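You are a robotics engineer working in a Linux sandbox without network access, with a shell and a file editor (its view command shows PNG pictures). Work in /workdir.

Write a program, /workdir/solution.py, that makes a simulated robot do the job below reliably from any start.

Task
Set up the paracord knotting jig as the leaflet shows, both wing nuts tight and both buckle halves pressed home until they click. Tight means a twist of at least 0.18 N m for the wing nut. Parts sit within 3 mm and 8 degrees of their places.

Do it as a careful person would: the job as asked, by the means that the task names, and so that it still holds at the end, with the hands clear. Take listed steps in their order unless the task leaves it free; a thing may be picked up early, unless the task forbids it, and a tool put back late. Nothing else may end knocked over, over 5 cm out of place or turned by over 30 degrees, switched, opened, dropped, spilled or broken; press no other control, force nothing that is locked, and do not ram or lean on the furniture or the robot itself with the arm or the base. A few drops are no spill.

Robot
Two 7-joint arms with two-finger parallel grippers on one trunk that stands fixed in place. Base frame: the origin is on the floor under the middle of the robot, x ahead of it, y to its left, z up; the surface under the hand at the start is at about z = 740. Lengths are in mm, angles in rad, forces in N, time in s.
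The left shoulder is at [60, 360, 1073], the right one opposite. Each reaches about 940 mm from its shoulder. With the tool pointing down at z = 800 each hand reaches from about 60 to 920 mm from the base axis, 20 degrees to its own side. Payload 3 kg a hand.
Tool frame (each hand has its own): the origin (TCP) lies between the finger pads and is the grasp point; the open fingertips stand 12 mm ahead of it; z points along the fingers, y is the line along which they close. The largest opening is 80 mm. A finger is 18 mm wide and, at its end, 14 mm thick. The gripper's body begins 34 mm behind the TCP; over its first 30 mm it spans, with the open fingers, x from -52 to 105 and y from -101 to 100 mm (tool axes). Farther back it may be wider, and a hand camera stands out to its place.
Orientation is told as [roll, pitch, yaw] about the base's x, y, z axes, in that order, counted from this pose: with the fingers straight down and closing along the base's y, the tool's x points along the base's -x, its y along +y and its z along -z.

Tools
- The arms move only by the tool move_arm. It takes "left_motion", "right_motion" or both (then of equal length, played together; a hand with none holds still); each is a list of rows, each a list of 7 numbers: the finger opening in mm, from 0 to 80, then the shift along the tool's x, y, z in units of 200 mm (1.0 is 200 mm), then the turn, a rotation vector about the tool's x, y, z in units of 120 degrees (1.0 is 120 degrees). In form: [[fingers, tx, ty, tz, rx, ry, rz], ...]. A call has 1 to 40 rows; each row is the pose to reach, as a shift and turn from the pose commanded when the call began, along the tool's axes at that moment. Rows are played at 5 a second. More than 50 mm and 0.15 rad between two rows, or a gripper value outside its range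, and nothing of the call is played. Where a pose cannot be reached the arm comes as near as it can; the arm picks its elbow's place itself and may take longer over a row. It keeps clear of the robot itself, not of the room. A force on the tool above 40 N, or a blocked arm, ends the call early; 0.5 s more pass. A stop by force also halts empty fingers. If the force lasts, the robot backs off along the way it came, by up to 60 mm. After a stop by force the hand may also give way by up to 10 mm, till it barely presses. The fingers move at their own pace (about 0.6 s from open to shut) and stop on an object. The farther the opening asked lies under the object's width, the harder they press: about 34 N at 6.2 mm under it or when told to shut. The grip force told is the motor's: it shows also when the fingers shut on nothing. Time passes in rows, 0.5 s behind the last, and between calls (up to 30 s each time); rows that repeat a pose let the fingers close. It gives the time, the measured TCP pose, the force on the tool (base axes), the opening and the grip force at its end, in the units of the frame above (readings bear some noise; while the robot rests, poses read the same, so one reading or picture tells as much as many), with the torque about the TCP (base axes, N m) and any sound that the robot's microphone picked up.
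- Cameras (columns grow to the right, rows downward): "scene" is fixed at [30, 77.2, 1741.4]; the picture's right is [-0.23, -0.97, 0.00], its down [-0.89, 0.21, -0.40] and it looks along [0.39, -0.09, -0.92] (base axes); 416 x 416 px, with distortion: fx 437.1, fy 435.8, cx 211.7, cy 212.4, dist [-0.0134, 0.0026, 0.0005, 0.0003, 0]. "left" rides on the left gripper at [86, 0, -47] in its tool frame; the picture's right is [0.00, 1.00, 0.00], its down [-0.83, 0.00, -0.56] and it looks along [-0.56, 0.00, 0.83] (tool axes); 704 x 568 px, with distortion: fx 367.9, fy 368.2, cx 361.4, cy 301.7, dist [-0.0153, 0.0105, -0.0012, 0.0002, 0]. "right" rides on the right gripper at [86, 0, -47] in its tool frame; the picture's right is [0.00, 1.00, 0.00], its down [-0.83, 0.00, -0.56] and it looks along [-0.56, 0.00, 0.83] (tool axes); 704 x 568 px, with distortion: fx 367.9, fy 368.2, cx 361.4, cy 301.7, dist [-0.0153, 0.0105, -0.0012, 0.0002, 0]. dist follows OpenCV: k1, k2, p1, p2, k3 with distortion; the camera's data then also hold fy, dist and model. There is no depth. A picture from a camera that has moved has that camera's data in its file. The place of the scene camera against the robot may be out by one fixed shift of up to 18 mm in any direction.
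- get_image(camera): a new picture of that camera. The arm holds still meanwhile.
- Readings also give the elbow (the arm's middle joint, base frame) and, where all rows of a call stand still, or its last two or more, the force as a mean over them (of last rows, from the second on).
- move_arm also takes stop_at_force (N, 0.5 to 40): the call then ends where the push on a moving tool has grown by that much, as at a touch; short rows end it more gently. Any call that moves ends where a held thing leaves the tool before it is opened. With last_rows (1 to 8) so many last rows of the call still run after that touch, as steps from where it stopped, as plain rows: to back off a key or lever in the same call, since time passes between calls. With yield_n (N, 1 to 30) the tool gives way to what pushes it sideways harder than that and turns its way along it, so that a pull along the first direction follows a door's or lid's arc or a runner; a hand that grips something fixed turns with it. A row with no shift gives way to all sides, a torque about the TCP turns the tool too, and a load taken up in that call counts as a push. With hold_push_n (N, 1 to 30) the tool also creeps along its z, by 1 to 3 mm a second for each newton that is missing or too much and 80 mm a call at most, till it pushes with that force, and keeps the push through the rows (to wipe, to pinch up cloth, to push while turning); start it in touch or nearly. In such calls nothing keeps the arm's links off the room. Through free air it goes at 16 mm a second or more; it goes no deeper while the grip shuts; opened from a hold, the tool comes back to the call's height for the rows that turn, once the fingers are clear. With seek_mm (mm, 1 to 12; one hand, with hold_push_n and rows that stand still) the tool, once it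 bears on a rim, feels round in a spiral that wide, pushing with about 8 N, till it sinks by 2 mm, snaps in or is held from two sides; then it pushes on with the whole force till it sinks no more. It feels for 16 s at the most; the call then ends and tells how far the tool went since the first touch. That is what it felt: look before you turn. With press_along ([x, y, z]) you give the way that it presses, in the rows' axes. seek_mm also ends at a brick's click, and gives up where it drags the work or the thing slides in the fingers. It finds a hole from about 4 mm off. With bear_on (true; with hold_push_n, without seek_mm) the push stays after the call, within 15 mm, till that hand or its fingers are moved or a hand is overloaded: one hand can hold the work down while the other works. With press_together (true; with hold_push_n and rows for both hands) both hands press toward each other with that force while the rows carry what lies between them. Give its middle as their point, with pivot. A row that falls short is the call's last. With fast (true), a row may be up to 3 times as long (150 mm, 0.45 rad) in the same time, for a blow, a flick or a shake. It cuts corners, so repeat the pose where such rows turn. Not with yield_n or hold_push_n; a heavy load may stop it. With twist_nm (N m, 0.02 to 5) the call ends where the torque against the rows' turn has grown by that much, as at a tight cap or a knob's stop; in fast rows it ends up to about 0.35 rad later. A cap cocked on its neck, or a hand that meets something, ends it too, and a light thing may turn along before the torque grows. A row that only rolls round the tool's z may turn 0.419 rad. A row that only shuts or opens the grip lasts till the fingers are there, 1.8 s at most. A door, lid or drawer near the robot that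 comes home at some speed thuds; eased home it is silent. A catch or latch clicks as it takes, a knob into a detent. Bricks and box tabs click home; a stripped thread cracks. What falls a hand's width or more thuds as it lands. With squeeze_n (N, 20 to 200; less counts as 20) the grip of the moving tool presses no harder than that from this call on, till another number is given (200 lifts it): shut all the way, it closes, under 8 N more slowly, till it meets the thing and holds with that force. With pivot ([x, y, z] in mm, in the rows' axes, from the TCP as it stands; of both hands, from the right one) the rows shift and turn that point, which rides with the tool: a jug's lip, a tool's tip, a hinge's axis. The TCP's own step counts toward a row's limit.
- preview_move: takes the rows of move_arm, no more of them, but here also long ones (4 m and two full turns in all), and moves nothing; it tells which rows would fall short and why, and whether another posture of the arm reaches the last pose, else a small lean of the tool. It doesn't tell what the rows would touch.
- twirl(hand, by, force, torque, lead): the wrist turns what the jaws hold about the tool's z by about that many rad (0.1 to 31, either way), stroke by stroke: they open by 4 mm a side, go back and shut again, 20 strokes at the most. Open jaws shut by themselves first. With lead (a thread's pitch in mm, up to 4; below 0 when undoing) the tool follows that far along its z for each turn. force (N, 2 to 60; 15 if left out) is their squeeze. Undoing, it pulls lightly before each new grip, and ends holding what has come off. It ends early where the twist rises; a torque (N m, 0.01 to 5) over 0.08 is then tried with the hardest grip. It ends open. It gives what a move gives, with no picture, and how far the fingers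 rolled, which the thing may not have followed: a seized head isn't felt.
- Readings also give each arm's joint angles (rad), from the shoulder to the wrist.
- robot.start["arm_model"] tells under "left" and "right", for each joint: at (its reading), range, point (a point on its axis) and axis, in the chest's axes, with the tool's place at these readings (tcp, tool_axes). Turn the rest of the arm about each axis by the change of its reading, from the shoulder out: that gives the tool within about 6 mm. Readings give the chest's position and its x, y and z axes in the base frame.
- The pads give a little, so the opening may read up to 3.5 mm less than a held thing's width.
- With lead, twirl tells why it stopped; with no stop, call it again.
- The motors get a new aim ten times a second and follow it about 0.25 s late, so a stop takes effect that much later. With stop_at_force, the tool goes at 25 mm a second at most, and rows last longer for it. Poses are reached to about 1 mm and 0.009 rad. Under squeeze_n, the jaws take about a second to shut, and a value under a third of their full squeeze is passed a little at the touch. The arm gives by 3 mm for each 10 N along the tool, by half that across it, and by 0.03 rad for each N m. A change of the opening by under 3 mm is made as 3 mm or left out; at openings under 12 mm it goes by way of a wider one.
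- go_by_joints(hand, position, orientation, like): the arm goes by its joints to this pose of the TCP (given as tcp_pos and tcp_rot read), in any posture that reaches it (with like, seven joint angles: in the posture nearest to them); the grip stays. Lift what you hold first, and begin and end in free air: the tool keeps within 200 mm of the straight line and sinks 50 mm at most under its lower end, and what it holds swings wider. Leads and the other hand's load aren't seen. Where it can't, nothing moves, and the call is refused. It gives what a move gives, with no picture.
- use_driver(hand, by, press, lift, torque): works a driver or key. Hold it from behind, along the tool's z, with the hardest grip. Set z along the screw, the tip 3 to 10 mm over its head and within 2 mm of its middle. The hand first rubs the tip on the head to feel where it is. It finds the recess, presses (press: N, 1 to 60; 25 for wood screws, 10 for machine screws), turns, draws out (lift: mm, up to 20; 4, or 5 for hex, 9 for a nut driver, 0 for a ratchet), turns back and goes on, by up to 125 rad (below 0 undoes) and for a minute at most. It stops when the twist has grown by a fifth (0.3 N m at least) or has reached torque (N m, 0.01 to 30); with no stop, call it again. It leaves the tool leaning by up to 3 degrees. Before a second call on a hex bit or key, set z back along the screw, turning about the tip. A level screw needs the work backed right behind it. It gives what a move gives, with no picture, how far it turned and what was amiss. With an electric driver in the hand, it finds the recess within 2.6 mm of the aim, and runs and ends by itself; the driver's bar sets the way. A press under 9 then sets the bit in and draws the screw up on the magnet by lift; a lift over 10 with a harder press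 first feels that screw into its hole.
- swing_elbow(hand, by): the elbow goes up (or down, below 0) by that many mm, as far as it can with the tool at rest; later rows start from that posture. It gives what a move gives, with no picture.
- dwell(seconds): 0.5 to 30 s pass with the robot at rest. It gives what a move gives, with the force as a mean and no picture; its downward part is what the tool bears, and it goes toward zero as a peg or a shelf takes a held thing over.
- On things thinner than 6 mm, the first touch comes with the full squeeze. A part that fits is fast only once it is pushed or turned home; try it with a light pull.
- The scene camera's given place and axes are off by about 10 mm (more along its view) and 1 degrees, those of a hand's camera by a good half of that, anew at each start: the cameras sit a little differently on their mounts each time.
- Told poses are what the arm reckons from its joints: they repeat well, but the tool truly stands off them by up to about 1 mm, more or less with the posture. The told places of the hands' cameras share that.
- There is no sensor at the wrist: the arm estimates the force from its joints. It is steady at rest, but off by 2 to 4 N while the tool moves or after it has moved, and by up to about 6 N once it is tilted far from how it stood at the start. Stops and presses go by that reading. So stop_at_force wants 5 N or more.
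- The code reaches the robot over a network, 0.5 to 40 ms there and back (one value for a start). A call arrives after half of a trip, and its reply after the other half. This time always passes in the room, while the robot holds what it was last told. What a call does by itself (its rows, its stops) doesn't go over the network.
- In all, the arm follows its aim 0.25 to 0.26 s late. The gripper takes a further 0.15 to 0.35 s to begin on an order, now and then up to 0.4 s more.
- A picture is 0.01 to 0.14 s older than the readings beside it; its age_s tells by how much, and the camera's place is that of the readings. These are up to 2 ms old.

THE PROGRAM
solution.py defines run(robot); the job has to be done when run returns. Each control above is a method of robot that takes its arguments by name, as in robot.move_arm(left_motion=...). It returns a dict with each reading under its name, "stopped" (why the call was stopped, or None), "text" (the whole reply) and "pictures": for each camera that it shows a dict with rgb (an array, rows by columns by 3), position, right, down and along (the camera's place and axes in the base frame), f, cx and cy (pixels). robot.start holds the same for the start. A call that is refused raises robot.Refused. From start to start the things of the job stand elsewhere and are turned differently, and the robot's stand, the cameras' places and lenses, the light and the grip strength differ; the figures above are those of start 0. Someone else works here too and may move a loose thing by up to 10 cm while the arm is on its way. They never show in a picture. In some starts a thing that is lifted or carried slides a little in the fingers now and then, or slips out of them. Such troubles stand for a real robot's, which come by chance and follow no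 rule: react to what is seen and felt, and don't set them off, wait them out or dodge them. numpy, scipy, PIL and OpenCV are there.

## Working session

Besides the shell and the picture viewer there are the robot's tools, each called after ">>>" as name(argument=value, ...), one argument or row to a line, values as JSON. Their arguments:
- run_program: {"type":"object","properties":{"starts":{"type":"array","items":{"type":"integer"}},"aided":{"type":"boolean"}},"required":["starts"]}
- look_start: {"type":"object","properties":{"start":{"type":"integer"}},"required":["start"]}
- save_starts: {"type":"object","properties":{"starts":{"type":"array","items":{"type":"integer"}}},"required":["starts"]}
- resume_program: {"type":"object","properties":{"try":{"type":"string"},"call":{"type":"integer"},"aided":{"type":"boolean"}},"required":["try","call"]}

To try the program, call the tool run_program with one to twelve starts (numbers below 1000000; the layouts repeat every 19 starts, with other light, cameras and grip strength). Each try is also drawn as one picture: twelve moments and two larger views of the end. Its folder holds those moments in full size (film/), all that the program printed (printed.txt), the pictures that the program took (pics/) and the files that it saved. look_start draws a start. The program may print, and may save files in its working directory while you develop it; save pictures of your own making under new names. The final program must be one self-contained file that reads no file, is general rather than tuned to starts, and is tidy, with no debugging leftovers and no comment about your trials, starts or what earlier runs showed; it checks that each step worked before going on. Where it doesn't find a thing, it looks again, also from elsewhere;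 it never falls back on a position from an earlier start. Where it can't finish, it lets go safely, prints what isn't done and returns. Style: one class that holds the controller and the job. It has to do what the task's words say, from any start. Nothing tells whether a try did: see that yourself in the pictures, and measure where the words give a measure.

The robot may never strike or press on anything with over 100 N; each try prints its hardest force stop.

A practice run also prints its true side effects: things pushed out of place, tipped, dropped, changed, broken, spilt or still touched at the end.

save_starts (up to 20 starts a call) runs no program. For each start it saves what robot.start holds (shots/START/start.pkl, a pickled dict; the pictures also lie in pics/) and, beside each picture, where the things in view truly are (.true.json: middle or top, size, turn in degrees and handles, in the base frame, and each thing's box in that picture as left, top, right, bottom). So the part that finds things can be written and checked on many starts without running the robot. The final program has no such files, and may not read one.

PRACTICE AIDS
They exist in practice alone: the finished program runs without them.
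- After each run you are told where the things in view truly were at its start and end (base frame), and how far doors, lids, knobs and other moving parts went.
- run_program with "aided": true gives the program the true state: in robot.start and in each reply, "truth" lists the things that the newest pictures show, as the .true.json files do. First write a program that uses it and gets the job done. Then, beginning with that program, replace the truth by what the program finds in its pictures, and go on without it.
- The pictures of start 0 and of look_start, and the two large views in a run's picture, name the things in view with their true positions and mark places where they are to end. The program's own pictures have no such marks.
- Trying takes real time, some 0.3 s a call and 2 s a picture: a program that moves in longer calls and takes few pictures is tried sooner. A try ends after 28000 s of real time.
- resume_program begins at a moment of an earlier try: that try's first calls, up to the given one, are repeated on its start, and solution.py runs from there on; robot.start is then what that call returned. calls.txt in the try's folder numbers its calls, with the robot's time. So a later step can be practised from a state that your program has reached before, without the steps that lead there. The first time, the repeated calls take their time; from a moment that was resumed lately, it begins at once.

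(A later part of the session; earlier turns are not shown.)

```bash
cd /workdir && export OMP_NUM_THREADS=1 OPENBLAS_NUM_THREADS=1 && python dev/build.py final && wc -l solution.py && awk 'length>120' solution.py | head; grep -n "note(\|pickle\|open(\|truth\|start 0\|trial\|debug" solution.py | head -20; cat dev/build.py
```

```text
2049 lines
2049 solution.py
"""build.py <experiment file|final> [checkpoint.pkl] [key=value ...]"""
import sys,glob,base64,re
src=''.join(open(f).read() for f in sorted(glob.glob('/workdir/src/[a-z]_*.py')))
if sys.argv[1]=='final':
    src=''.join(l for l in src.splitlines(True) if not l.strip().startswith('self.note(')).rstrip()+'\n'
else:
    cfg={}
    for a in sys.argv[2:]:
        if a.endswith('.pkl'): cfg['resume']=base64.b64encode(open(a,'rb').read()).decode()
        else: k,v=a.split('=',1); cfg[k]=eval(v)
    src+=f'\nCFG={cfg!r}\n'+open('/workdir/dev/harness.py').read()+open(sys.argv[1]).read()
compile(src,'solution.py','exec'); open('/workdir/solution.py','w').write(src); print(len(src.splitlines()),'lines')
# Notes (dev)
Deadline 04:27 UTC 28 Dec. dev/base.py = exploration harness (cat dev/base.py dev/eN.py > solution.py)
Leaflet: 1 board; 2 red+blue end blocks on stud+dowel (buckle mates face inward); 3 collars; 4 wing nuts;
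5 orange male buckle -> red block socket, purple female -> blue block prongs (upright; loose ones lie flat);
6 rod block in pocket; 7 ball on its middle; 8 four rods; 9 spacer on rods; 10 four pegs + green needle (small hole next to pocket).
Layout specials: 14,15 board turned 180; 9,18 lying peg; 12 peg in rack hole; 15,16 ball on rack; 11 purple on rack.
Board identical in all layouts (checked to 0.1mm). calibrate() in src/e_hand.py works on all 38 hands with 3 views (yaw 0, .8 + pitch .55; fingers OPEN); dev/cal19.pkl; loaded(i) gives calibrated views.
```

```bash
cd /workdir && sed -n 1,420p solution.py
```

```text
import re
from contextlib import suppress
from functools import cache
from itertools import product
from types import SimpleNamespace as Record

import cv2
import numpy as np
from scipy.ndimage import gaussian_filter
from scipy.spatial import ConvexHull
from scipy.spatial.transform import Rotation

# ---------------------------------------------------------------- poses (4 x 4, mm)

X, Y, Z = np.eye(3)
TOOL_DOWN = np.diag([-1.0, 1.0, -1.0])


def pose(position=(0, 0, 0), turn=(0, 0, 0)):
    """A pose from a position and a rotation vector or matrix."""
    turn = np.asarray(turn, float)
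    result = np.eye(4)
    result[:3, :3] = turn if turn.ndim == 2 else Rotation.from_rotvec(turn).as_matrix()
    result[:3, 3] = position
    return result


def flat(x, y, z, yaw=0.0):
    return pose((x, y, z), Z * yaw)


def inverse(T):
    return np.linalg.inv(T)


def apply(T, points):
    return np.asarray(points, float) @ T[:3, :3].T + T[:3, 3]


def moved(T, shift):
    return pose(T[:3, 3] + shift, T[:3, :3])


def turn_of(T):
    return Rotation.from_matrix(T[:3, :3]).as_rotvec()


def yaw_of(T):
    return np.arctan2(T[1, 0], T[0, 0])


def wrap(angle, period=2 * np.pi):
    return (angle + period / 2) % period - period / 2


def norm(v):
    return np.linalg.norm(v, axis=-1)


def unit(v):
    return v / np.maximum(norm(v), 1e-9)[..., None]


def changed(record, **fields):
    return Record(**{**vars(record), **fields})


def other_than(records, *left_out):
    return [record for record in records if not any(record is other for other in left_out)]


def tool_pose(position, yaw=0.0, lean=0.0):
    """The tool pointing down; a lean above 0 lowers its camera side."""
    return flat(*position, yaw) @ pose(turn=TOOL_DOWN) @ pose(turn=-Y * lean)


# ---------------------------------------------------------------- shapes: convex pieces and surface marks

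def box(xs, ys, zs):
    return np.array([(x, y, z) for x in xs for y in ys for z in zs], float)


def circle(x, y, z, radius, count=24):
    a = np.arange(count) * 2 * np.pi / count
    return np.column_stack([x + radius * np.cos(a), y + radius * np.sin(a), np.full(count, z)])


def rectangle(x, y, z, length, width):
    return np.array([(x + i * length / 2, y + j * width / 2, z) for i, j in ((1, 1), (-1, 1), (-1, -1), (1, -1))])


def lathe(profile, x=0.0, y=0.0):
    """A convex body of revolution from (height, radius) pairs."""
    return np.vstack([circle(x, y, z, radius) for z, radius in profile])


def shape(pieces, marks=(), step=1.5):
    """Points along all edges, with the normals of the two faces that meet there.

    Marks are closed outlines on faces, anticlockwise as seen from outside."""
    edges, planes = [], []
    for piece in pieces:
        hull = ConvexHull(piece)
        planes.append(np.unique(hull.equations.round(4), axis=0))
        normals = hull.equations[:, :3]
        for face, others in enumerate(hull.neighbors):
            for corner, other in enumerate(others):
                if other > face and normals[face] @ normals[other] < 0.9999:
                    edges.append((*piece[np.delete(hull.simplices[face], corner)], normals[face], normals[other], 0))
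    for mark in marks:
        out = unit(np.cross(mark[1] - mark[0], mark[2] - mark[1]))
        edges += [(a, b, out, out, 1) for a, b in zip(mark, np.roll(mark, 1, axis=0))]
    rows = []
    for a, b, first, second, is_mark in edges:
        length = norm(b - a)
        count = max(1, round(length / step))
        for t in (np.arange(count) + 0.5) / count:
            rows.append([*(a + t * (b - a)), *(b - a) / length, *first, *second, is_mark, length / count / step])
    rows = np.array(rows)
    sparse = rows[np.unique(np.floor(rows[:, :3] / 4), axis=0, return_index=True)[1], :3]
    points, along, first, second = np.split(rows[:, :12], 4, axis=1)
    return Record(points=points, along=along, first=first, second=second, mark=rows[:, 12] > 0, weight=rows[:, 13],
                  crease=(first * second).sum(1) < 0.6, pieces=pieces, sparse=np.vstack([sparse, *pieces]),
                  planes=np.vstack(planes), starts=np.cumsum([0] + [len(p) for p in planes[:-1]]))


def only(body, chosen):
    """The same body with only the chosen edge points."""
    keys = "points", "along", "first", "second", "mark", "weight", "crease"
    return changed(body, **{key: getattr(body, key)[chosen] for key in keys})


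def hidden(body, T, points, eye):
    """Which of the points the body at pose T hides from the eye."""
    back = inverse(T)
    near = apply(back, points) @ body.planes[:, :3].T + body.planes[:, 3] + 0.15
    far = body.planes[:, :3] @ apply(back, eye) + body.planes[:, 3] + 0.15
    with np.errstate(divide="ignore", invalid="ignore"):
        t = near / (near - far)
    enters = np.maximum.reduceat(np.where(near > 0, np.where(far > 0, 2.0, t), 0.0), body.starts, axis=1)
    leaves = np.minimum.reduceat(np.where((near <= 0) & (far > 0), t, 1.0), body.starts, axis=1)
    return (enters < leaves).any(1)


# ---------------------------------------------------------------- pictures and edge fitting

def told_pose(picture):
    u, _, v = np.linalg.svd(np.column_stack([picture[key] for key in ("right", "down", "along")]))
    return pose(picture["position"], u @ v)


def make_view(picture, told, mount=np.eye(4)):
    """A picture freed of distortion, with its camera's pose; mount corrects the told pose."""
    rgb = np.asarray(picture["rgb"], np.float32)
    lens = np.array([[picture["f"], 0, picture["cx"]], [0, picture.get("fy", picture["f"]), picture["cy"]], [0, 0, 1]])
    maps = cv2.initUndistortRectifyMap(lens, np.array(picture.get("dist", [0.0] * 5)), None, lens, rgb.shape[1::-1], 5)
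    image = cv2.remap(rgb, *maps, cv2.INTER_CUBIC, borderMode=cv2.BORDER_REPLICATE).clip(0, 255)
    return Record(image=image, told=told, camera=told @ mount, lens=lens, focal=lens.diagonal()[:2],
                  blockers=[], masks={}, fields={})


def behind(view, blockers):
    """The same view, with these (body, pose) in the way."""
    return changed(view, blockers=blockers, masks={})


def project(view, points):
    local = apply(inverse(view.camera), points)
    return local[..., :2] / np.maximum(local[..., 2:], 1.0) * view.focal + view.lens[:2, 2]


def sample(image, pixels):
    grid = np.asarray(pixels, np.float32).reshape(len(pixels), -1, 2)
    values = cv2.remap(image, grid, None, cv2.INTER_LINEAR, borderMode=cv2.BORDER_REPLICATE)
    return values.reshape(*np.shape(pixels)[:-1], -1)


def in_sight(view, points, border=4):
    pixels = project(view, points)
    seen = (pixels > border).all(1) & (pixels < np.array(view.image.shape[1::-1]) - 1 - border).all(1)
    for body, T in view.blockers:
        if seen.any():
            seen[seen] = ~hidden(body, T, points[seen], view.camera[:3, 3])
    return seen


def outline(view, body, T):
    """The body's edge points that show in the view, or None; share is the part not cut off or covered."""
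    eye = view.camera[:3, 3]
    sight = unit(apply(inverse(T), eye) - body.points)
    first, second = (body.first * sight).sum(1), (body.second * sight).sum(1)
    rim = (first > 0) != (second > 0)
    facing = np.minimum(first, second) > 0.12
    index = np.flatnonzero(rim | facing & (body.crease | body.mark))
    index = index[~hidden(body, T, apply(T, body.points[index]), eye)]
    points = apply(T, body.points[index])
    tangent = project(view, points + 0.5 * body.along[index] @ T[:3, :3].T) - project(view, points)
    length = 2 * norm(tangent) * norm(points - eye) / view.focal[0]
    weight = body.weight[index] * np.minimum(length, 1) * np.where(rim | body.mark, 1.0, 0.4)[index]
    seen = in_sight(view, points)
    if seen.sum() < 8:
        return None
    tangent = unit(tangent[seen])
    return Record(points=points[seen], pixels=project(view, points[seen]), tangent=tangent, weight=weight[seen],
                  normal=tangent[:, ::-1] * [1, -1], share=weight[seen].sum() / weight.sum())


def stress_colour(values):
    """Changes of colour count more than changes of brightness, which shadows make too."""
    return 1.5 * values - values.mean(-1, keepdims=True)


def find_edges(view, line, reach):
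    """For each outline point the offset (px) of the best edge along its normal, and that edge's strength."""
    steps = np.arange(-reach - 1.5, reach + 1.6, 0.5)
    spots = (line.pixels[:, None, None] + steps[:, None, None] * line.normal[:, None, None]
             + np.array([-1.0, 0.0, 1.0])[:, None] * line.tangent[:, None, None])
    profile = sample(view.image, spots).mean(2)
    slope = profile[:, 3:] + profile[:, 2:-1] - profile[:, 1:-2] - profile[:, :-3]
    strength = norm(stress_colour(slope / (profile.mean(1, keepdims=True) + 12))) / 2
    left, middle, right = strength[:, :-2], strength[:, 1:-1], strength[:, 2:]
    at = (steps[2:-3] + steps[3:-2]) / 2
    peaks = np.where((middle >= left) & (middle > right), middle, 0.0)
    best = np.argmax(peaks / (peaks + 0.25) * np.exp(-0.5 * (at / reach) ** 2), axis=1)
    a, b, c, peak = (v[np.arange(len(best)), best] for v in (left, middle, right, peaks))
    return at[best] + np.clip(0.25 * (a - c) / np.minimum(a - 2 * b + c, -1e-6), -0.25, 0.25), peak


def pixel_rates(view, line, T):
    """How far each outline point moves along its normal (px) per mm and rad of the frame T."""
    local = apply(inverse(view.camera), line.points)
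    scaled = line.normal * view.focal / local[:, 2:]
    push = np.column_stack([scaled, -(scaled * local[:, :2]).sum(1) / local[:, 2]]) @ view.camera[:3, :3].T
    return np.hstack([push @ T[:3, :3], np.cross(line.points - T[:3, 3], push) @ T[:3, :3]])


def edge_trust(offset, strength, reach):
    return strength ** 2 / (strength ** 2 + 0.12 ** 2) / (1 + (offset / (0.3 * reach)) ** 2)


def support(view, body, T):
    """The part of the outline that lies on edges of the picture, and the part that is in sight."""
    line = outline(view, body, T)
    if line is None:
        return 0.0, 0.0
    offset, strength = find_edges(view, line, 2)
    hits = strength ** 2 / (strength ** 2 + 0.1 ** 2) * np.exp(-0.5 * (offset / 0.8) ** 2)
    return np.average(hits, weights=line.weight), line.share


def refine(views, body, T, frame, slack, reaches=(4, 3, 2, 1.5, 1.5)):
    """Fit the pose to the edges. It may shift and turn in the given frame by about slack (3 mm, 3 rad)."""
    slack, state = np.asarray(slack, float), np.zeros(6)
    held = inverse(frame) @ T
    for reach in reaches:
        now = frame @ pose(state[:3], state[3:])
        found = [(v, line) for v in views if (line := outline(v, body, now @ held))]
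        if not found:
            break
        rates = np.vstack([pixel_rates(v, line, now) for v, line in found]) * slack
        offset, strength = np.hstack([find_edges(v, line, reach) for v, line in found])
        weight = np.hstack([line.weight for _, line in found])
        step, drift = np.zeros(6), state / np.maximum(slack, 1e-9)
        for width in (2.0, 1.3, 1.0):
            trust = weight * edge_trust(offset - rates @ step, strength, reach * width)
            step = np.linalg.solve(rates.T * trust @ rates + np.eye(6), rates.T @ (trust * offset) - drift)
        state += step * slack
    return frame @ pose(state[:3], state[3:]) @ held


def firmness(view, body, T):
    """How firmly the edges in the view hold the pose: the inverse of its covariance, in its own axes."""
    line = outline(view, body, T)
    if line is None:
        return np.zeros((6, 6))
    rates = pixel_rates(view, line, T)
    return rates.T * (line.weight * edge_trust(*find_edges(view, line, 1.5), 1.5)) @ rates


def edge_field(view, blur):
    """Per pixel the three entries of the colour gradient's tensor."""
    if view.fields.get("blur") != blur:
        smooth = stress_colour(np.log(cv2.GaussianBlur(view.image, (0, 0), blur) + 12))
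        gx, gy = (cv2.Sobel(smooth, cv2.CV_32F, *d) * (0.25 * blur) for d in ((1, 0), (0, 1)))
        view.fields.update(blur=blur, edges=np.dstack([(gx * gx).sum(2), (gx * gy).sum(2), (gy * gy).sum(2)]))
    return view.fields["edges"]


def edge_response(view, pixels, normals, blur):
    """How clearly an edge runs through each pixel at right angles to its normal, from 0 to 1."""
    xx, xy, yy = np.moveaxis(sample(edge_field(view, blur), pixels), -1, 0)
    nx, ny = np.moveaxis(normals, -1, 0)
    across = np.maximum(xx * nx * nx + 2 * xy * nx * ny + yy * ny * ny, 0)
    edge = np.maximum(np.sqrt(across) - np.sqrt(np.maximum(xx + yy - across, 0)), 0)
    return edge / (edge + 0.2)


def glance(view, body, rotations, positions, blur):
    """A quick measure of support for many poses at once."""
    sight = unit(((view.camera[:3, 3] - positions)[:, None] @ rotations) - body.points)
    first, second = (body.first * sight).sum(2), (body.second * sight).sum(2)
    facing = np.minimum(first, second) > 0.12
    weight = np.where((first > 0) != (second > 0), 1, facing * np.maximum(body.mark, 0.4 * body.crease))
    pixels, ahead = (project(view, points @ rotations.transpose(0, 2, 1) + positions[:, None])
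                     for points in (body.points, body.points + body.along))
    edges = edge_response(view, pixels, unit(ahead - pixels)[..., ::-1] * [1, -1], blur)
    edges = np.where(sample(clear_mask(view), pixels)[..., 0] > 0.5, edges, 0.1)
    return (edges * weight).sum(1) / (weight.sum(1) + 2)


def sweep(view, body, poses, span, axes=(X, Y), blur=1.2):
    """Slide each pose by up to span along two axes; gives (score, pose) of its best place, best first."""
    results = []
    for T in poses:
        line = outline(view, body, T)
        if line is None:
            continue
        keep = slice(None, None, 1 + len(line.points) // 160)
        points, pixels = line.points[keep], line.pixels[keep]
        step = 1.3 * blur * norm(T[:3, 3] - view.camera[:3, 3]) / view.focal[0]
        ticks = np.arange(-int(span / step), int(span / step) + 1) * step
        shifts = np.array([(a, b) for a in ticks for b in ticks])
        rates = np.stack([project(view, points + axis) - pixels for axis in axes], 1)
        edges = edge_response(view, pixels[:, None] + shifts @ rates, line.normal[keep, None], blur)
        scores = np.average(edges, axis=0, weights=line.weight[keep])
        results.append((scores.max(), moved(T, shifts[scores.argmax()] @ np.array(axes))))
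    return sorted(results, key=lambda r: -r[0])


# ---------------------------------------------------------------- the jig (origins on the parts' undersides, z up)

def both(half):
    return -half, half


TABLE = 740.0
STUDS = {"red": -175.0, "blue": 73.0}
STUD_Y, STUD_HEIGHT = -22.0, 44.0
PEG_HOLES, FID_HOLE, HOLE_Y = (-160.0, -105.0, -50.0, 5.0), 60.0, 38.0
POCKET_X, BOARD_HEIGHT = 150.0, 20.0
BOARD_HALF, RACK_HALF = np.array([200.0, 55.0]), np.array([105.0, 48.0])
ROD_PLACES = [(i * 14.5, j * 14.5) for i in (1, -1) for j in (1, -1)]

BOARD = shape(
    [box(both(200), both(55), (-18.4, 0))]
    + [lathe([(0, 2.9), (43, 2.9)], x, STUD_Y) for x in STUDS.values()]
    + [lathe([(0, 2.9), (11, 2.9)], x, STUD_Y) for x in (STUDS["red"] + 30, STUDS["blue"] - 30)],
    [circle(x, HOLE_Y, 0, 4.2) for x in PEG_HOLES]
    + [circle(FID_HOLE, HOLE_Y, 0, 3.4), rectangle(-60, 14.1, 0, 260.2, 12.2), rectangle(POCKET_X, 0, 0, 57.2, 57.2)],
    step=2.5)

RULER = shape([box((-191, 71), (7.5, 20.7), (-1, 0))], step=300)
RACK = shape([box(both(105), both(48), (-BOARD_HEIGHT, 0))], step=2.5)
RACK_HOLES = {"rod": [(x, y) for x in (-75.5, -25, 25, 75.5) for y in both(24)], "fid": [(75, 20), (-75, -20)]}
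LEAFLET = shape([apply(pose(turn=Y * 0.56), box((0, 3), both(212), (0, 300)))], step=4)
STAND = shape([*LEAFLET.pieces, box((0, 185), both(212), (0, 3))], step=4)
STAND_COVER = shape([piece * (1, 1.03, 1) for piece in STAND.pieces], step=400)
SURROUNDINGS = [shape([piece], step=4000) for piece in (  # from the foot of the leaflet, behind the board's middle
    box(both(2000), both(2000), (-40, 0)),  # the bench
    box((196, 400), both(2000), (0, 2000)),  # the wall, with its light switch
    box((-330, 195), (-2000, -550), (0, 70)), box((-20, 195), (-2000, -550), (0, 270)))]  # the next workplace


def prongs(x, zs):
    return [box((x - 2.1, x + 2.1), (y - 2, y + 2), zs) for y in (-8.7, 0, 8.7)]


def strap_loop(z):
    sides = [box(both(3.6), (sign * 11.7, sign * 14.8), (z, z + 6)) for sign in (1, -1)]
    return sides + [box(both(3.4), both(14.8), (z + 6, z + 10.6))]


def square_plate(half, height, hole, *more):
    return shape([box(both(half), both(half), (0, height))], [circle(*p, height, hole) for p in ROD_PLACES] + [*more])


END_BLOCK, MATE_X = box(both(43.9), both(19.9), (0, 26)), 33.0
END_HOLES = [circle(x, 0, 26, 3.6) for x in (-28, 2)]
WING = [(6.5, 2.5), (15.0, 6.9), (17.7, 19.1), (12.0, 20.0), (6.5, 9.0)]
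BODIES = {
    "red block": shape([END_BLOCK, box((27.9, 38.1), both(14.8), (26, 45.8))],
                       END_HOLES + [rectangle(MATE_X, 0, 45.8, 6.6, 23.4)]),
    "blue block": shape([END_BLOCK, box((27.9, 38.1), both(14.8), (26, 30)), *prongs(MATE_X, (30, 47.7))], END_HOLES),
    "collar": shape([lathe([(0, 10.05), (1, 11.05), (8.7, 11.05), (9.7, 10.05)])], [circle(0, 0, 9, 3.5)], 1.0),
    "wing nut": shape([lathe([(0, 7.4), (11, 7.4)])]
                      + [np.array([(x, sign * r, z) for r, z in WING for x in both(1.5)]) for sign in (1, -1)],
                      [circle(0, 0, 11, 3.2)], 1.0),
    "orange buckle": shape([box(both(5.2), both(14.8), (16.5, 26.2)), *prongs(0, (0, 16.5)), *strap_loop(26.2)],
                           step=1.0),
    "purple buckle": shape([box(both(5.2), both(14.8), zs) for zs in ((0, 18.3), (18.3, 21.8))] + strap_loop(21.8),
                           [rectangle(0, 0, 0, 6.6, 23.2)[::-1]], 1.0),
    "rod block": square_plate(28, 36, 5.45, circle(0, 0, 36, 6.05)),
    "ball": shape([lathe([(14.25 * (1 - np.cos(a)), 14.25 * np.sin(a) + 0.01) for a in np.linspace(0, np.pi, 13)])]),
    "rod": shape([lathe([(0, 3.2), (1.8, 5), (82.7, 5)]), lathe([(82.7, 3), (94, 3), (95.4, 1.85)])]),
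    "spacer": square_plate(25, 10, 3.75),
    "peg": shape([lathe([(0, 2.25), (1.6, 3.85), (15.2, 3.85)]), lathe([(15.2, 6.85), (17.8, 6.85), (22.3, 4.8)]),
                  lathe([(22.3, 4.8), (27.3, 4.8)]),
                  lathe([(27.3, 4.8), (30.5, 6.85), (38.6, 6.85), (40.7, 4.9)])], [circle(0, 0, 40.7, 4.9)], 1.0),
    "fid": shape([lathe([(0, 1.5), (1.4, 2.9), (66, 2.9), (79.7, 0.85)])]),
}


def rest(body, turn, period, level=0.0, seat=0.0):
    """A way to lie: the part's pose over its middle on the ground, its extent and the turn that repeats it.

    Level is the height at which its colour shows best from above, seat how deep it stands in a rack's hole."""
    corners = apply(pose(turn=turn), np.vstack(body.pieces))
    low, high = corners.min(0), corners.max(0)
    volumes = np.array([ConvexHull(piece).volume for piece in body.pieces])
    bulky = [piece for piece, share in zip(body.pieces, volumes / volumes.max()) if share > 0.045]
    core, skin = (np.vstack([scale * piece[::1 + len(piece) // 9] + (1 - scale) * piece.mean(0) for piece in bulky])
                  for scale in (0.55, 0.92))
    return Record(pose=pose([*-(low + high)[:2] / 2, -low[2] - seat], turn), size=high - low, period=period, seat=seat,
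                  upright=not np.any(turn), rolled=False, toppled=False, righted=None,
                  level=(level or 0.7 * (high - low)[2]) - seat, body=only(body, body.points[:, 2] >= seat - 0.1),
                  core=core[core[:, 2] >= seat], skin=skin)


def tipped(body, way, yaw, period=2 * np.pi, **marks):
    """The way to lie after a quarter turn out of another, with what was the top toward x."""
```

```bash
cd /workdir && sed -n 421,830p solution.py
```

```text
    turn = turn_of(pose(turn=Y * np.pi / 2) @ flat(0, 0, 0, yaw) @ way.pose)
    return changed(rest(body, turn, period), righted=way, **marks)


def make_kind(name, count, tone, level, period, rolls=(), seat=0.0, falls=()):
    """A kind of part. It may stand in a rack or on the ground, or lie on its side, rolled by one of these angles.

    After a fall it may also have toppled out of the last of these rests, in one of the given directions."""
    body = BODIES[name]
    standing = rest(body, Z * 0, period, level)
    lying = [tipped(body, standing, roll, rolled=abs(roll) > 0.25) for roll in rolls]
    toppled = [tipped(body, [standing, *lying][-1], yaw, toppled=True) for yaw in falls]
    toppled += [tipped(body, way, 0, period, toppled=True) for way in toppled if name == "rod block"]  # upside down
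    seated = [rest(body, Z * 0, period, level, seat)] if seat else []
    return Record(name=name, count=count, tone=tone, body=body, period=period, standing=standing,
                  lying=lying[0] if lying else None, rests=[*seated, standing, *lying], toppled=toppled)


KINDS = {kind.name: kind for kind in [
    make_kind("red block", 1, "red", 22, 2 * np.pi, falls=both(np.pi / 2)),
    make_kind("blue block", 1, "blue", 22, 2 * np.pi, falls=both(np.pi / 2)),
    make_kind("collar", 2, "white", 8, 0, falls=[0]),
    make_kind("wing nut", 2, "steel", 14, np.pi, [0, 0.17, -0.17, 0.34, -0.34]),
    make_kind("orange buckle", 1, "red", 32, np.pi, [0], 15, falls=[np.pi / 2]),
    make_kind("purple buckle", 1, "purple", 27, np.pi, [0], 15, falls=[np.pi / 2]),
    make_kind("rod block", 1, "dark wood", 30, np.pi / 2, falls=[0]),
    make_kind("ball", 1, "yellow", 17, 0),
    make_kind("rod", 4, "steel", 89, 0, [0], 15),
    make_kind("spacer", 1, "black", 8, np.pi / 2, falls=[0]),
    make_kind("peg", 4, "yellow", 37, 0, [0], 15),
    make_kind("fid", 1, "green", 60, 0, [0], 15),
]}
SEARCH_ORDER = ["red block", "blue block", "rod block", "spacer", "ball", "collar", "orange buckle", "purple buckle",
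                "peg", "fid", "rod", "wing nut"]  # the plainest first


# ---------------------------------------------------------------- the hand and its camera

def fingers(opening):
    """The finger ends as their own camera sees them, in the tool frame."""
    side = [(-7.7, -6.15), (9.0, -6.15), (9.0, 8.2), (7.0, 10.8), (-5.7, 10.8), (-7.7, 8.2)]
    pieces = []
    for sign in (1, -1):
        y = lambda *offsets: [sign * (opening / 2 + offset) for offset in offsets]
        pieces += [np.array([(x, at, z) for x, z in side for at in ys]) for ys in (y(-0.45, 9.1), y(9.1, 14.0))]
        pieces.append(np.vstack([box((-7.7, 9), y(7.9, 15.3), [-6.16]), box(both(10.5), y(15.2, 23.1), [-20.3])]))
    return shape(pieces, step=1.0)


@cache
def finger_cover(opening):
    """What the fingers hide from a camera, with a little margin."""
    ys = [sign * (opening / 2 + np.array([-0.7, 15.0, 18.0, 36.0])) for sign in (1, -1)]
    return shape([np.vstack([box(both(9.8), y[:2], (-6.5, 11.5)), box(both(12), y[2:], [-36])]) for y in ys], step=50)


def twist_map(T, frame):
    """Turns a small motion, told in the frame's axes, into the same motion in T's axes."""
    D = inverse(T) @ frame
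    R = D[:3, :3]
    return np.block([[R, np.cross(D[:3, 3], R.T).T], [np.zeros((3, 3)), R]])


def seat_camera(view):
    """The camera's rough seat on its mount, from where it sees the open fingers."""
    pads, bare = fingers(view.opening), changed(view, blockers=[], camera=view.told)
    right, down, _ = view.told[:3, :3].T
    sight = unit(view.tool[:3, 3] - view.told[:3, 3])
    tries = [moved(view.tool, sight * depth) for depth in np.arange(-24, 24.1, 1.2)]
    seats = [refine([bare], pads, T, T, [3] * 3 + [0.01] * 3, (5, 4, 3, 2, 1.5))
             for _, T in sweep(bare, pads, tries, 18, (right, down), 2.0)[:8]]
    seat = max(seats, key=lambda T: support(bare, pads, T)[0])
    mount = inverse(view.told) @ view.tool @ inverse(seat) @ view.told
    view.camera = view.told @ mount
    return mount


def calibrate(views, board):
    """The camera's true seat on its mount and the board's pose, from views of the board and the open fingers."""
    pads, mount = fingers(views[0].opening), seat_camera(views[0])
    bare = [behind(view, []) for view in views]
    state, start = np.r_[mount[:3, 3], turn_of(mount), np.zeros(4)], board
    spread = np.array([9, 9, 9, 0.015, 0.015, 0.015, 9, 9, 2, 0.1])
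    wobble = np.diag(np.array([0.3] * 3 + [0.001] * 3) ** 2)
    for round_, reaches in enumerate([(7, 5, 4, 3, 2), (4, 3, 2, 1.5), (2, 1.5, 1.5)]):
        normal = np.diag(spread ** -2.0)
        pull = -normal @ state
        for view, clear in zip(views, bare):
            view.camera = clear.camera = view.told @ mount
            guess = board if round_ else sweep(view, BOARD, [board], 14, blur=2.0)[0][1]
            for seen, body, T, begin in ((view, BOARD, board, guess), (clear, pads, view.tool, view.tool)):
                fit = refine([seen], body, begin, T, [3] * 3 + [0.02] * 3, reaches)
                trust = firmness(seen, body, fit) / 4
                trust = np.linalg.solve(np.eye(6) + trust @ wobble * (1.0 if body is BOARD else 0.5), trust)
                gap = np.r_[(inverse(T) @ fit)[:3, 3], turn_of(inverse(T) @ fit)]
                rates = np.hstack([-twist_map(T, view.camera), np.eye(6)[:, [0, 1, 2, 5]] * (body is BOARD)])
                normal += rates.T @ trust @ rates
                pull += rates.T @ trust @ gap
        state = state + np.linalg.solve(normal, pull)
        mount, board = pose(state[:3], state[3:6]), start @ flat(*state[6:])
    for view in views:
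        view.camera = view.told @ mount
    return mount, board


# ---------------------------------------------------------------- colours, as logarithms against the green mat

TONES = {  # ranges of brightness, red over green and blue over green
    "mat": [(-9, 9), (-0.25, 0.28), (-0.25, 0.2)],
    "red": [(-9, 9), (1.15, 9), (-9, 0.45)],
    "blue": [(-9, 9), (-9, 0.5), (0.45, 9)],
    "purple": [(-9, 9), (0.55, 9), (0.5, 9)],
    "yellow": [(-9, 9), (0.15, 1.2), (-9, -0.52)],
    "green": [(-9, 9), (-9, 0.15), (-9, -0.35)],
    "white": [(0.4, 9), (0.36, 0.78), (0.02, 0.42)],
    "steel": [(-0.3, 9), (0.36, 0.78), (0.02, 0.42)],
    "black": [(-9, 0.25), (0.33, 0.76), (0.08, 0.45)],
    "light wood": [(0.4, 9), (0.6, 1.05), (-0.5, -0.08)],
    "dark wood": [(-9, 0.62), (0.7, 1.2), (-0.45, 0.12)],
}
PALE_TONES = {"white", "steel"}  # they look alike, and like the ruler on the board
DULL_TONES = ("white", "steel", "black", "dark wood")  # the room around the mat has these too


def alike(kind, other):
    return kind.tone == other.tone or {kind.tone, other.tone} <= PALE_TONES


def mat_colour(image):
    """The mat's mean colour, or None where too little of it shows."""
    red, green, blue = np.moveaxis(image[::3, ::3], -1, 0)
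    mat = (green > 1.3 * red) & (green > 1.1 * blue) & (green < 1.9 * blue) & (green > 25)
    return np.median(image[::3, ::3][mat], axis=0) if mat.mean() > 0.04 else None


def tone_mask(view, tone):
    """1 where the picture shows this tone, else 0."""
    if "tones" not in view.fields:
        log = np.log((cv2.GaussianBlur(view.image, (0, 0), 0.8) + 2) / (view.mat + 2).astype(np.float32))
        log = np.dstack([log.mean(2), log[..., 0] - log[..., 1], log[..., 2] - log[..., 1]])
        view.fields["tones"] = {name: np.packbits(cv2.inRange(log, *zip(*ranges)), axis=1)
                                for name, ranges in TONES.items()}
    return np.unpackbits(view.fields["tones"][tone], axis=1, count=view.image.shape[1]).astype(np.float32)


# ---------------------------------------------------------------- finding things

def clear_mask(view):
    """Where nothing that is known blocks the view."""
    if len(view.blockers) not in view.masks:
        mask = view.masks[len(view.blockers)] = np.ones(view.image.shape[:2], np.float32)
        for body, T in view.blockers:
            for piece in body.pieces:
                pixels = project(view, apply(T, piece)).clip(-3000, 3000).astype(np.int32)
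                cv2.fillConvexPoly(mask, cv2.convexHull(pixels), 0.0)
        mask[[0, -1]] = mask[:, [0, -1]] = 0
    return view.masks[len(view.blockers)]


def make_grid(low, high, step):
    xs, ys = (np.arange(a, b, step) for a, b in zip(low, high))
    return Record(places=np.dstack(np.meshgrid(xs, ys)), step=step, size=(len(xs), len(ys)))


def tone_map(views, tone, grid, z):
    """For each grid place at level z: the share of the views that show the tone there, and how many views show it."""
    votes, seen = np.zeros((2, *grid.size[::-1]), np.float32)
    for view in views:
        back = inverse(view.camera)
        warp = view.lens @ np.column_stack([back[:3, :2] * grid.step, apply(back, [*grid.places[0, 0], z])])
        depth = apply(back, np.dstack([grid.places, np.full(votes.shape, z)]))[..., 2] if warp[2, :2].any() else 1
        shown, clear = (cv2.warpPerspective(mask, warp, grid.size, flags=cv2.INTER_LINEAR | cv2.WARP_INVERSE_MAP)
                        for mask in (tone_mask(view, tone), clear_mask(view)))
        votes += shown * clear * (depth > 0)
        seen += clear * (depth > 0)
    return votes / np.maximum(seen, 0.5), seen


def inside(T, half, places):
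    """Which places lie over the rectangle with this pose and half size."""
    return (abs((places[..., :2] - T[:2, 3]) @ T[:2, :2]) < half).all(-1)


def patch_scores(share, grid, size, band, yaw):
    """Weighs a turned rectangle against the two fullest of the four bands along its sides."""
    reach = int((norm(np.array(size)) / 2 + 1.5 * band) / grid.step) + 1
    places = np.dstack(np.meshgrid(*[np.arange(-reach, reach + 1) * grid.step] * 2))
    x, y = np.array(size) / 2
    zones = [((0, 0), (x, y))] + [((sign * (x + band), 0), (band / 2, y)) for sign in (1, -1)] \
        + [((0, sign * (y + band)), (x, band / 2)) for sign in (1, -1)]
    kernels = [inside(flat(0, 0, 0, yaw) @ flat(*middle, 0), half, places).astype(np.float32) for middle, half in zones]
    inner, *sides = (cv2.filter2D(share, -1, kernel / kernel.sum(), borderType=0) for kernel in kernels)
    return inner - np.sort(sides, axis=0)[2:].mean(0)


def find_patches(share, grid, size, band, yaws, count, allowed=1.0):
    """The best places (score, x, y, yaw) for a rectangle of one tone, each at least its width from the others."""
    scores = np.array([patch_scores(share, grid, size, band, yaw) for yaw in yaws])
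    best, found = scores.max(0) * allowed, []
    for _ in range(count):
        at = np.unravel_index(best.argmax(), best.shape)
        found.append((best[at], *grid.places[at], yaws[scores[:, at[0], at[1]].argmax()]))
        best[inside(flat(*found[-1][1:3], 0, found[-1][3]), np.maximum(size, 13) * 0.9, grid.places)] = 0
    return found


def find_mat(views, grid, z):
    """The pose and half size of the mat on the bench."""
    mat = cv2.morphologyEx((tone_map(views, "mat", grid, z)[0] > 0.6).astype(np.uint8), cv2.MORPH_OPEN, np.ones((3, 3)))
    _, labels, stats, _ = cv2.connectedComponentsWithStats(mat)
    large = 1 + np.flatnonzero(stats[1:, cv2.CC_STAT_AREA] > 0.1 * stats[1:, cv2.CC_STAT_AREA].max())
    middle, size, angle = cv2.minAreaRect(grid.places[np.isin(labels, large)].astype(np.float32))
    return flat(*middle, z, np.radians(angle)), np.array(size) / 2


def backing(views, body, T):
    """How well the edges of all views bear out the pose."""
    hits, shares = np.array([support(view, body, T) for view in views]).T
    return (hits * shares).sum() / max(shares.sum(), 0.8)


def find_slabs(views, body, tone, grid, z, size):
    """The board or the racks: (backing, pose) of the likeliest places, best first."""
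    share, seen = tone_map(views, tone, grid, z)
    share = np.where(seen > 0.5, (share + 1 - tone_map(views, "mat", grid, z)[0]) / 2, 0.4).astype(np.float32)
    results = []
    for _, x, y, yaw in find_patches(share, grid, size, 14, np.arange(45) * np.pi / 45, 4):
        view = max(views, key=lambda v: support(v, body, flat(x, y, z, yaw))[1])
        fits = []
        for turn in (0, np.pi):
            tries = sweep(view, body, [flat(x, y, z, yaw + turn + d) for d in np.arange(-3, 4) * 0.02], 14, blur=1.5)
            fits += [refine(views, body, T, T, [4, 4, 0, 0, 0, 0.03]) for _, T in tries[:1]]
        results += sorted([(backing(views, body, T), T) for T in fits], key=lambda r: -r[0])[:1]
    return sorted(results, key=lambda r: -r[0])


def find_leaflet(views, board):
    """The leaflet's pose, from the part of the mat behind the board that its stand covers."""
    grid = make_grid(board[:2, 3] + (40, -400), board[:2, 3] + (300, 400), 3)
    covered = (tone_map(views, "mat", grid, TABLE)[0] < 0.1).astype(np.float32)
    guesses = [flat(x, y, TABLE, yaw) @ pose((-50, 0, 0))
               for _, x, y, yaw in find_patches(covered, grid, (100, 424), 12, np.arange(-10, 11) * 0.02, 3)]
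    views = [behind(view, view.blockers + [(BOARD, moved(board, 3 * X))]) for view in views]
    tries = [guesses[0] @ flat(0, 0, 0, angle) for angle in np.arange(-4, 5) * 0.02]
    guesses += [T for view in views[:2] for _, T in sweep(view, LEAFLET, tries, 70, blur=2.0)[:1]]
    fits = [refine(views, LEAFLET, T, T, [5, 8, 0, 0, 0, 0.02], (8, 6, 4, 3, 2)) for T in guesses]
    return max(fits, key=lambda T: backing(views, LEAFLET, T))


def likeness(views, kind, way, T):
    """How much the views show a part of this kind at this pose: by its edges and by its colour."""
    points, shown, seen = apply(T, way.core), 0.0, 0.0
    for view in views:
        pixels = project(view, points)
        clear = sample(clear_mask(view), pixels)
        shown += (sample(tone_mask(view, kind.tone), pixels) * clear).sum()
        seen += max(clear.sum(), 0.5 * in_sight(view, points).sum())
    return backing(views, way.body, T) * min(1.0, 0.3 + 2 * shown / max(seen, 1)) - 0.07 * way.toppled


def lay(views, kind, way, ground, yaws, span):
    """The best fit of a part that rests this way near this spot of ground, turned by one of the yaws."""
    poses = [pose(ground[:3, 3], Z * yaw) @ pose(turn=ground[:3, :3]) @ way.pose for yaw in yaws]
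    shown = lambda view: in_sight(view, apply(poses[0], way.core)).mean()
    views = [view for view in views if shown(view) > 0.3]
    best = Record(kind=kind, score=0.0, pose=poses[0], way=way)
    for view in sorted(views, key=lambda v: norm(v.camera[:3, 3] - ground[:3, 3]) / shown(v) ** 2)[:2]:
        for _, T in sweep(view, way.body, poses, span)[:2]:
            middle = pose(apply(T, way.core).mean(0))
            T = refine(views, way.body, T, middle, [3, 3, 0, 0, 0, 0.1 * (way.period > 0)], (3, 2, 1.5, 1.5))
            score = likeness(views, kind, way, T)
            if score > best.score:
                best.score, best.pose = score, T
    return best


def fit_freely(views, kind, way, seed):
    """The best fit of a part near the seed, at any height and slant.

    A swarm of poses closes in on its colour and edges."""
    near = seed + 20 * np.vstack([np.eye(3), -np.eye(3)])
    views = sorted(views, key=lambda view: -in_sight(view, near).mean() / norm(view.camera[:3, 3] - seed))[:4]
    blanks = [tone_mask(view, kind.tone) * clear_mask(view) < 0.5 for view in views]
    aways = [cv2.distanceTransform(blank.astype(np.uint8), cv2.DIST_L2, 3) for blank in blanks]
    random, centred, size = np.random.default_rng(0), moved(way.pose, -Z * way.size[2] / 2), way.size.max()
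    sketch = only(kind.body, random.choice(len(kind.body.points), 100 if kind.period else 250, replace=False))
    free = np.array([1, 1, 1, way.upright or kind.period > 0, 1, way.period > 0])
    states = np.r_[seed, 0, 0, 0] + free * random.normal(0, [size / 4, size / 4, 10, 0.2, 0.3, 9], (3000, 6))
    for width in 8 * 0.83 ** np.arange(13):
        frames = Rotation.from_euler("xyz", states[:, 3:]).as_matrix()
        rotations, positions = frames @ centred[:3, :3], frames @ centred[:3, 3] + states[:, :3]
        cloud = way.skin @ rotations.transpose(0, 2, 1) + positions[:, None]
        scores = np.minimum(cloud[..., 2].min(1) - TABLE, 0) / 10
        for view, away in zip(views, aways):
            pixels = project(view, cloud)
            closeness = np.exp(-sample(away, pixels) / max(width, 2))
            colour = np.maximum(closeness, 0.4 - sample(clear_mask(view), pixels)).mean((1, 2))
            scores += (0.3 + colour) * (0.2 + glance(view, sketch, rotations, positions, max(round(width / 2), 1.2)))
        best = states[np.argsort(-scores)[:50]]
        scatter = free * random.normal(0, 0.6 * width, (600, 6)) / np.repeat([1, size / 2], 3)
        states = np.vstack([best, np.repeat(best, 12, 0) + scatter])
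    fits, middle = [], pose(best[0, :3], Rotation.from_euler("xyz", best[0, 3:]).as_matrix())
    for yaw in (0, np.pi):
        frame = middle @ flat(0, 0, 0, yaw)
        T = refine(views, way.body, frame @ centred, frame, free * np.repeat([3, 0.08], 3), (5, 4, 3, 3, 2, 1.5))
        fits.append(Record(kind=kind, score=likeness(views, kind, way, T), pose=T, way=way))
    return max(fits, key=lambda fit: fit.score)


def telling(kind, grid, scene):
    """Where the kind's tone means something."""
    return inside(scene.mat, scene.mat_half + 6, grid.places) | (kind.tone not in DULL_TONES)


def likely_rests(kind, scene):
    """The ways that a part of this kind may lie: toppled too, if one has been lost."""
    return kind.rests + kind.toppled * any(lost is kind for lost, _ in scene.last_seen)


def find_strays(views, kind, grid, scene, region, others):
    """Fits of parts that may have landed on top of something or lean against it."""
    others = [other for other in others if alike(kind, other.kind)]
    views = [behind(view, view.blockers + [(other.kind.body, other.pose) for other in others]) for view in views]
    region = clear_of(others, grid, region & telling(kind, grid, scene))
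    seeds = [np.minimum(place, (np.inf, np.inf, TABLE + 35)) for lost, place in scene.last_seen if lost is kind][-3:]
    levels = TABLE + np.arange(4, 125, 6.0)
    maps = (tone_map(views, kind.tone, grid, z) for z in levels)
    volume = gaussian_filter([share * np.minimum(seen, 3) * region for share, seen in maps], (0.7, 2, 2))
    for _ in range(5):
        level, row, column = np.unravel_index(volume.argmax(), volume.shape)
        if volume[level, row, column] > 0.25:
            seeds.append(np.r_[grid.places[row, column], levels[level]])
        volume[:, norm(grid.places - grid.places[row, column]) < 30] = 0
    ways = [way for way in likely_rests(kind, scene) if way.toppled or way is kind.standing or way is kind.lying]
    fits = [fit_freely(views, kind, way, seed) for seed in seeds for way in ways]
    level = lambda fit: (fit.pose @ inverse(fit.way.pose))[2, 2] > (0.8 if fit.way.upright else 0.5)
    return [changed(fit, score=fit.score - 0.06) for fit in fits if level(fit) and not overlaps(fit, others)]


def find_candidates(views, kind, way, grid, scene, region, count, thorough):
    """Fits of parts that lie this way in the region: on the table, on or in a rack, or on the board."""
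    on_racks = np.any([inside(T, RACK_HALF, grid.places) for T in scene.racks], axis=0)
    on_board = inside(scene.board, BOARD_HALF, grid.places)
    top, spots = scene.board[2, 3], []
    levels = [(top - BOARD_HEIGHT, ~on_racks & ~on_board), (top, on_racks | on_board & thorough)]
    for z, allowed in [(top, on_racks)] if way.seat else levels:
        share = tone_map(views, kind.tone, grid, z + way.level)[0] * telling(kind, grid, scene)
        yaws = np.arange(0, min(way.period, np.pi), np.pi / 12) if way.period else [0.0]
        if (share * allowed * region).any():
            patches = find_patches(share, grid, way.size[:2] * 0.95, 8, yaws, count, allowed & region)
            spots += [(*patch, z) for patch in patches if patch[0] > 0.08]
    spots = [spot[1:] for spot in sorted(spots, reverse=True)[:count] if spot[0] > 0.3 * max(spots)[0] or thorough]
    holes = [apply(T, (*hole, 0)) for T in scene.racks for hole in RACK_HOLES.get(kind.name, []) if way.seat]
    spots += [(x, y, 0, z) for x, y, z in holes if region[norm(grid.places - (x, y)) < 3].any()]
    turns = np.arange(0, way.period, min(0.17, 7 / norm(way.size[:2]))) if way.period else np.zeros(1)
    return [lay(views, kind, way, flat(x, y, z, yaw), turns, 6 + 0.14 * max(way.size[:2])) for x, y, yaw, z in spots]


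def covers(body, T, places, margin):
    """Which places lie under the body, or within the margin of it."""
    sides = ConvexHull(apply(T, np.vstack(body.pieces))[:, :2]).equations
    return np.all([places[..., :2] @ side[:2] + side[2] < margin for side in sides], axis=0)


def overlaps(part, others):
    """Whether the part takes up much the same ground as one of the others."""
    core = apply(part.pose, part.way.core)
    return any(covers(other.kind.body, other.pose, core, 1).mean() > 0.3 for other in others)


def clear_of(parts, grid, region):
    """The region without the ground that these parts take up."""
    for part in parts:
        region = region & ~covers(part.kind.body, part.pose, grid.places, 3)
    return region


def distinct(fits, least):
    """The best of the fits that reach this score, without those that show the same part again."""
    chosen = []
    for fit in sorted(fits, key=lambda fit: -fit.score):
        if fit.score > least and not overlaps(fit, chosen):
            chosen.append(fit)
    return chosen


def find_parts(views, kind, count, grid, scene, region, others, thorough):
    """Fits of parts of one kind that lie flat in the region, clear of the others; count of them are wanted."""
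    region, fits = clear_of(others, grid, region), []
    for way in likely_rests(kind, scene):
        found = find_candidates(views, kind, way, grid, scene, region, count + 2 + 4 * thorough, thorough)
        fits += [fit for fit in found if not overlaps(fit, others)]
        if len(distinct(fits, 0.5)) >= count and way.seat and not thorough:
            break
    return fits


# ---------------------------------------------------------------- room to move

SHOULDER = np.array([60.0, 360.0, 1073.0])
UPPER_ARM, FOREARM = 326.6, 392.8
PARKING, EASY_POSTURE = np.array([320.0, 500.0, 1050.0]), [0, -0.6, 0, 2.6, 0, 1.0, 0]
ROLL_RANGE, WRIST_BACK, ARM_FOLDED, ARM_STRAIGHT = 2.75, -0.45, 210.0, 708.0


@cache
def hand_shape(opening):
    """The hand in the tool frame. The finger ends are cut short, since they have to come near the ground."""
    pieces = [np.vstack([box(both(22), both(102), [-34]), box(both(33), both(103), (-50, -105))]),
              box((-53, -30), both(22), (-46, -100)),
```

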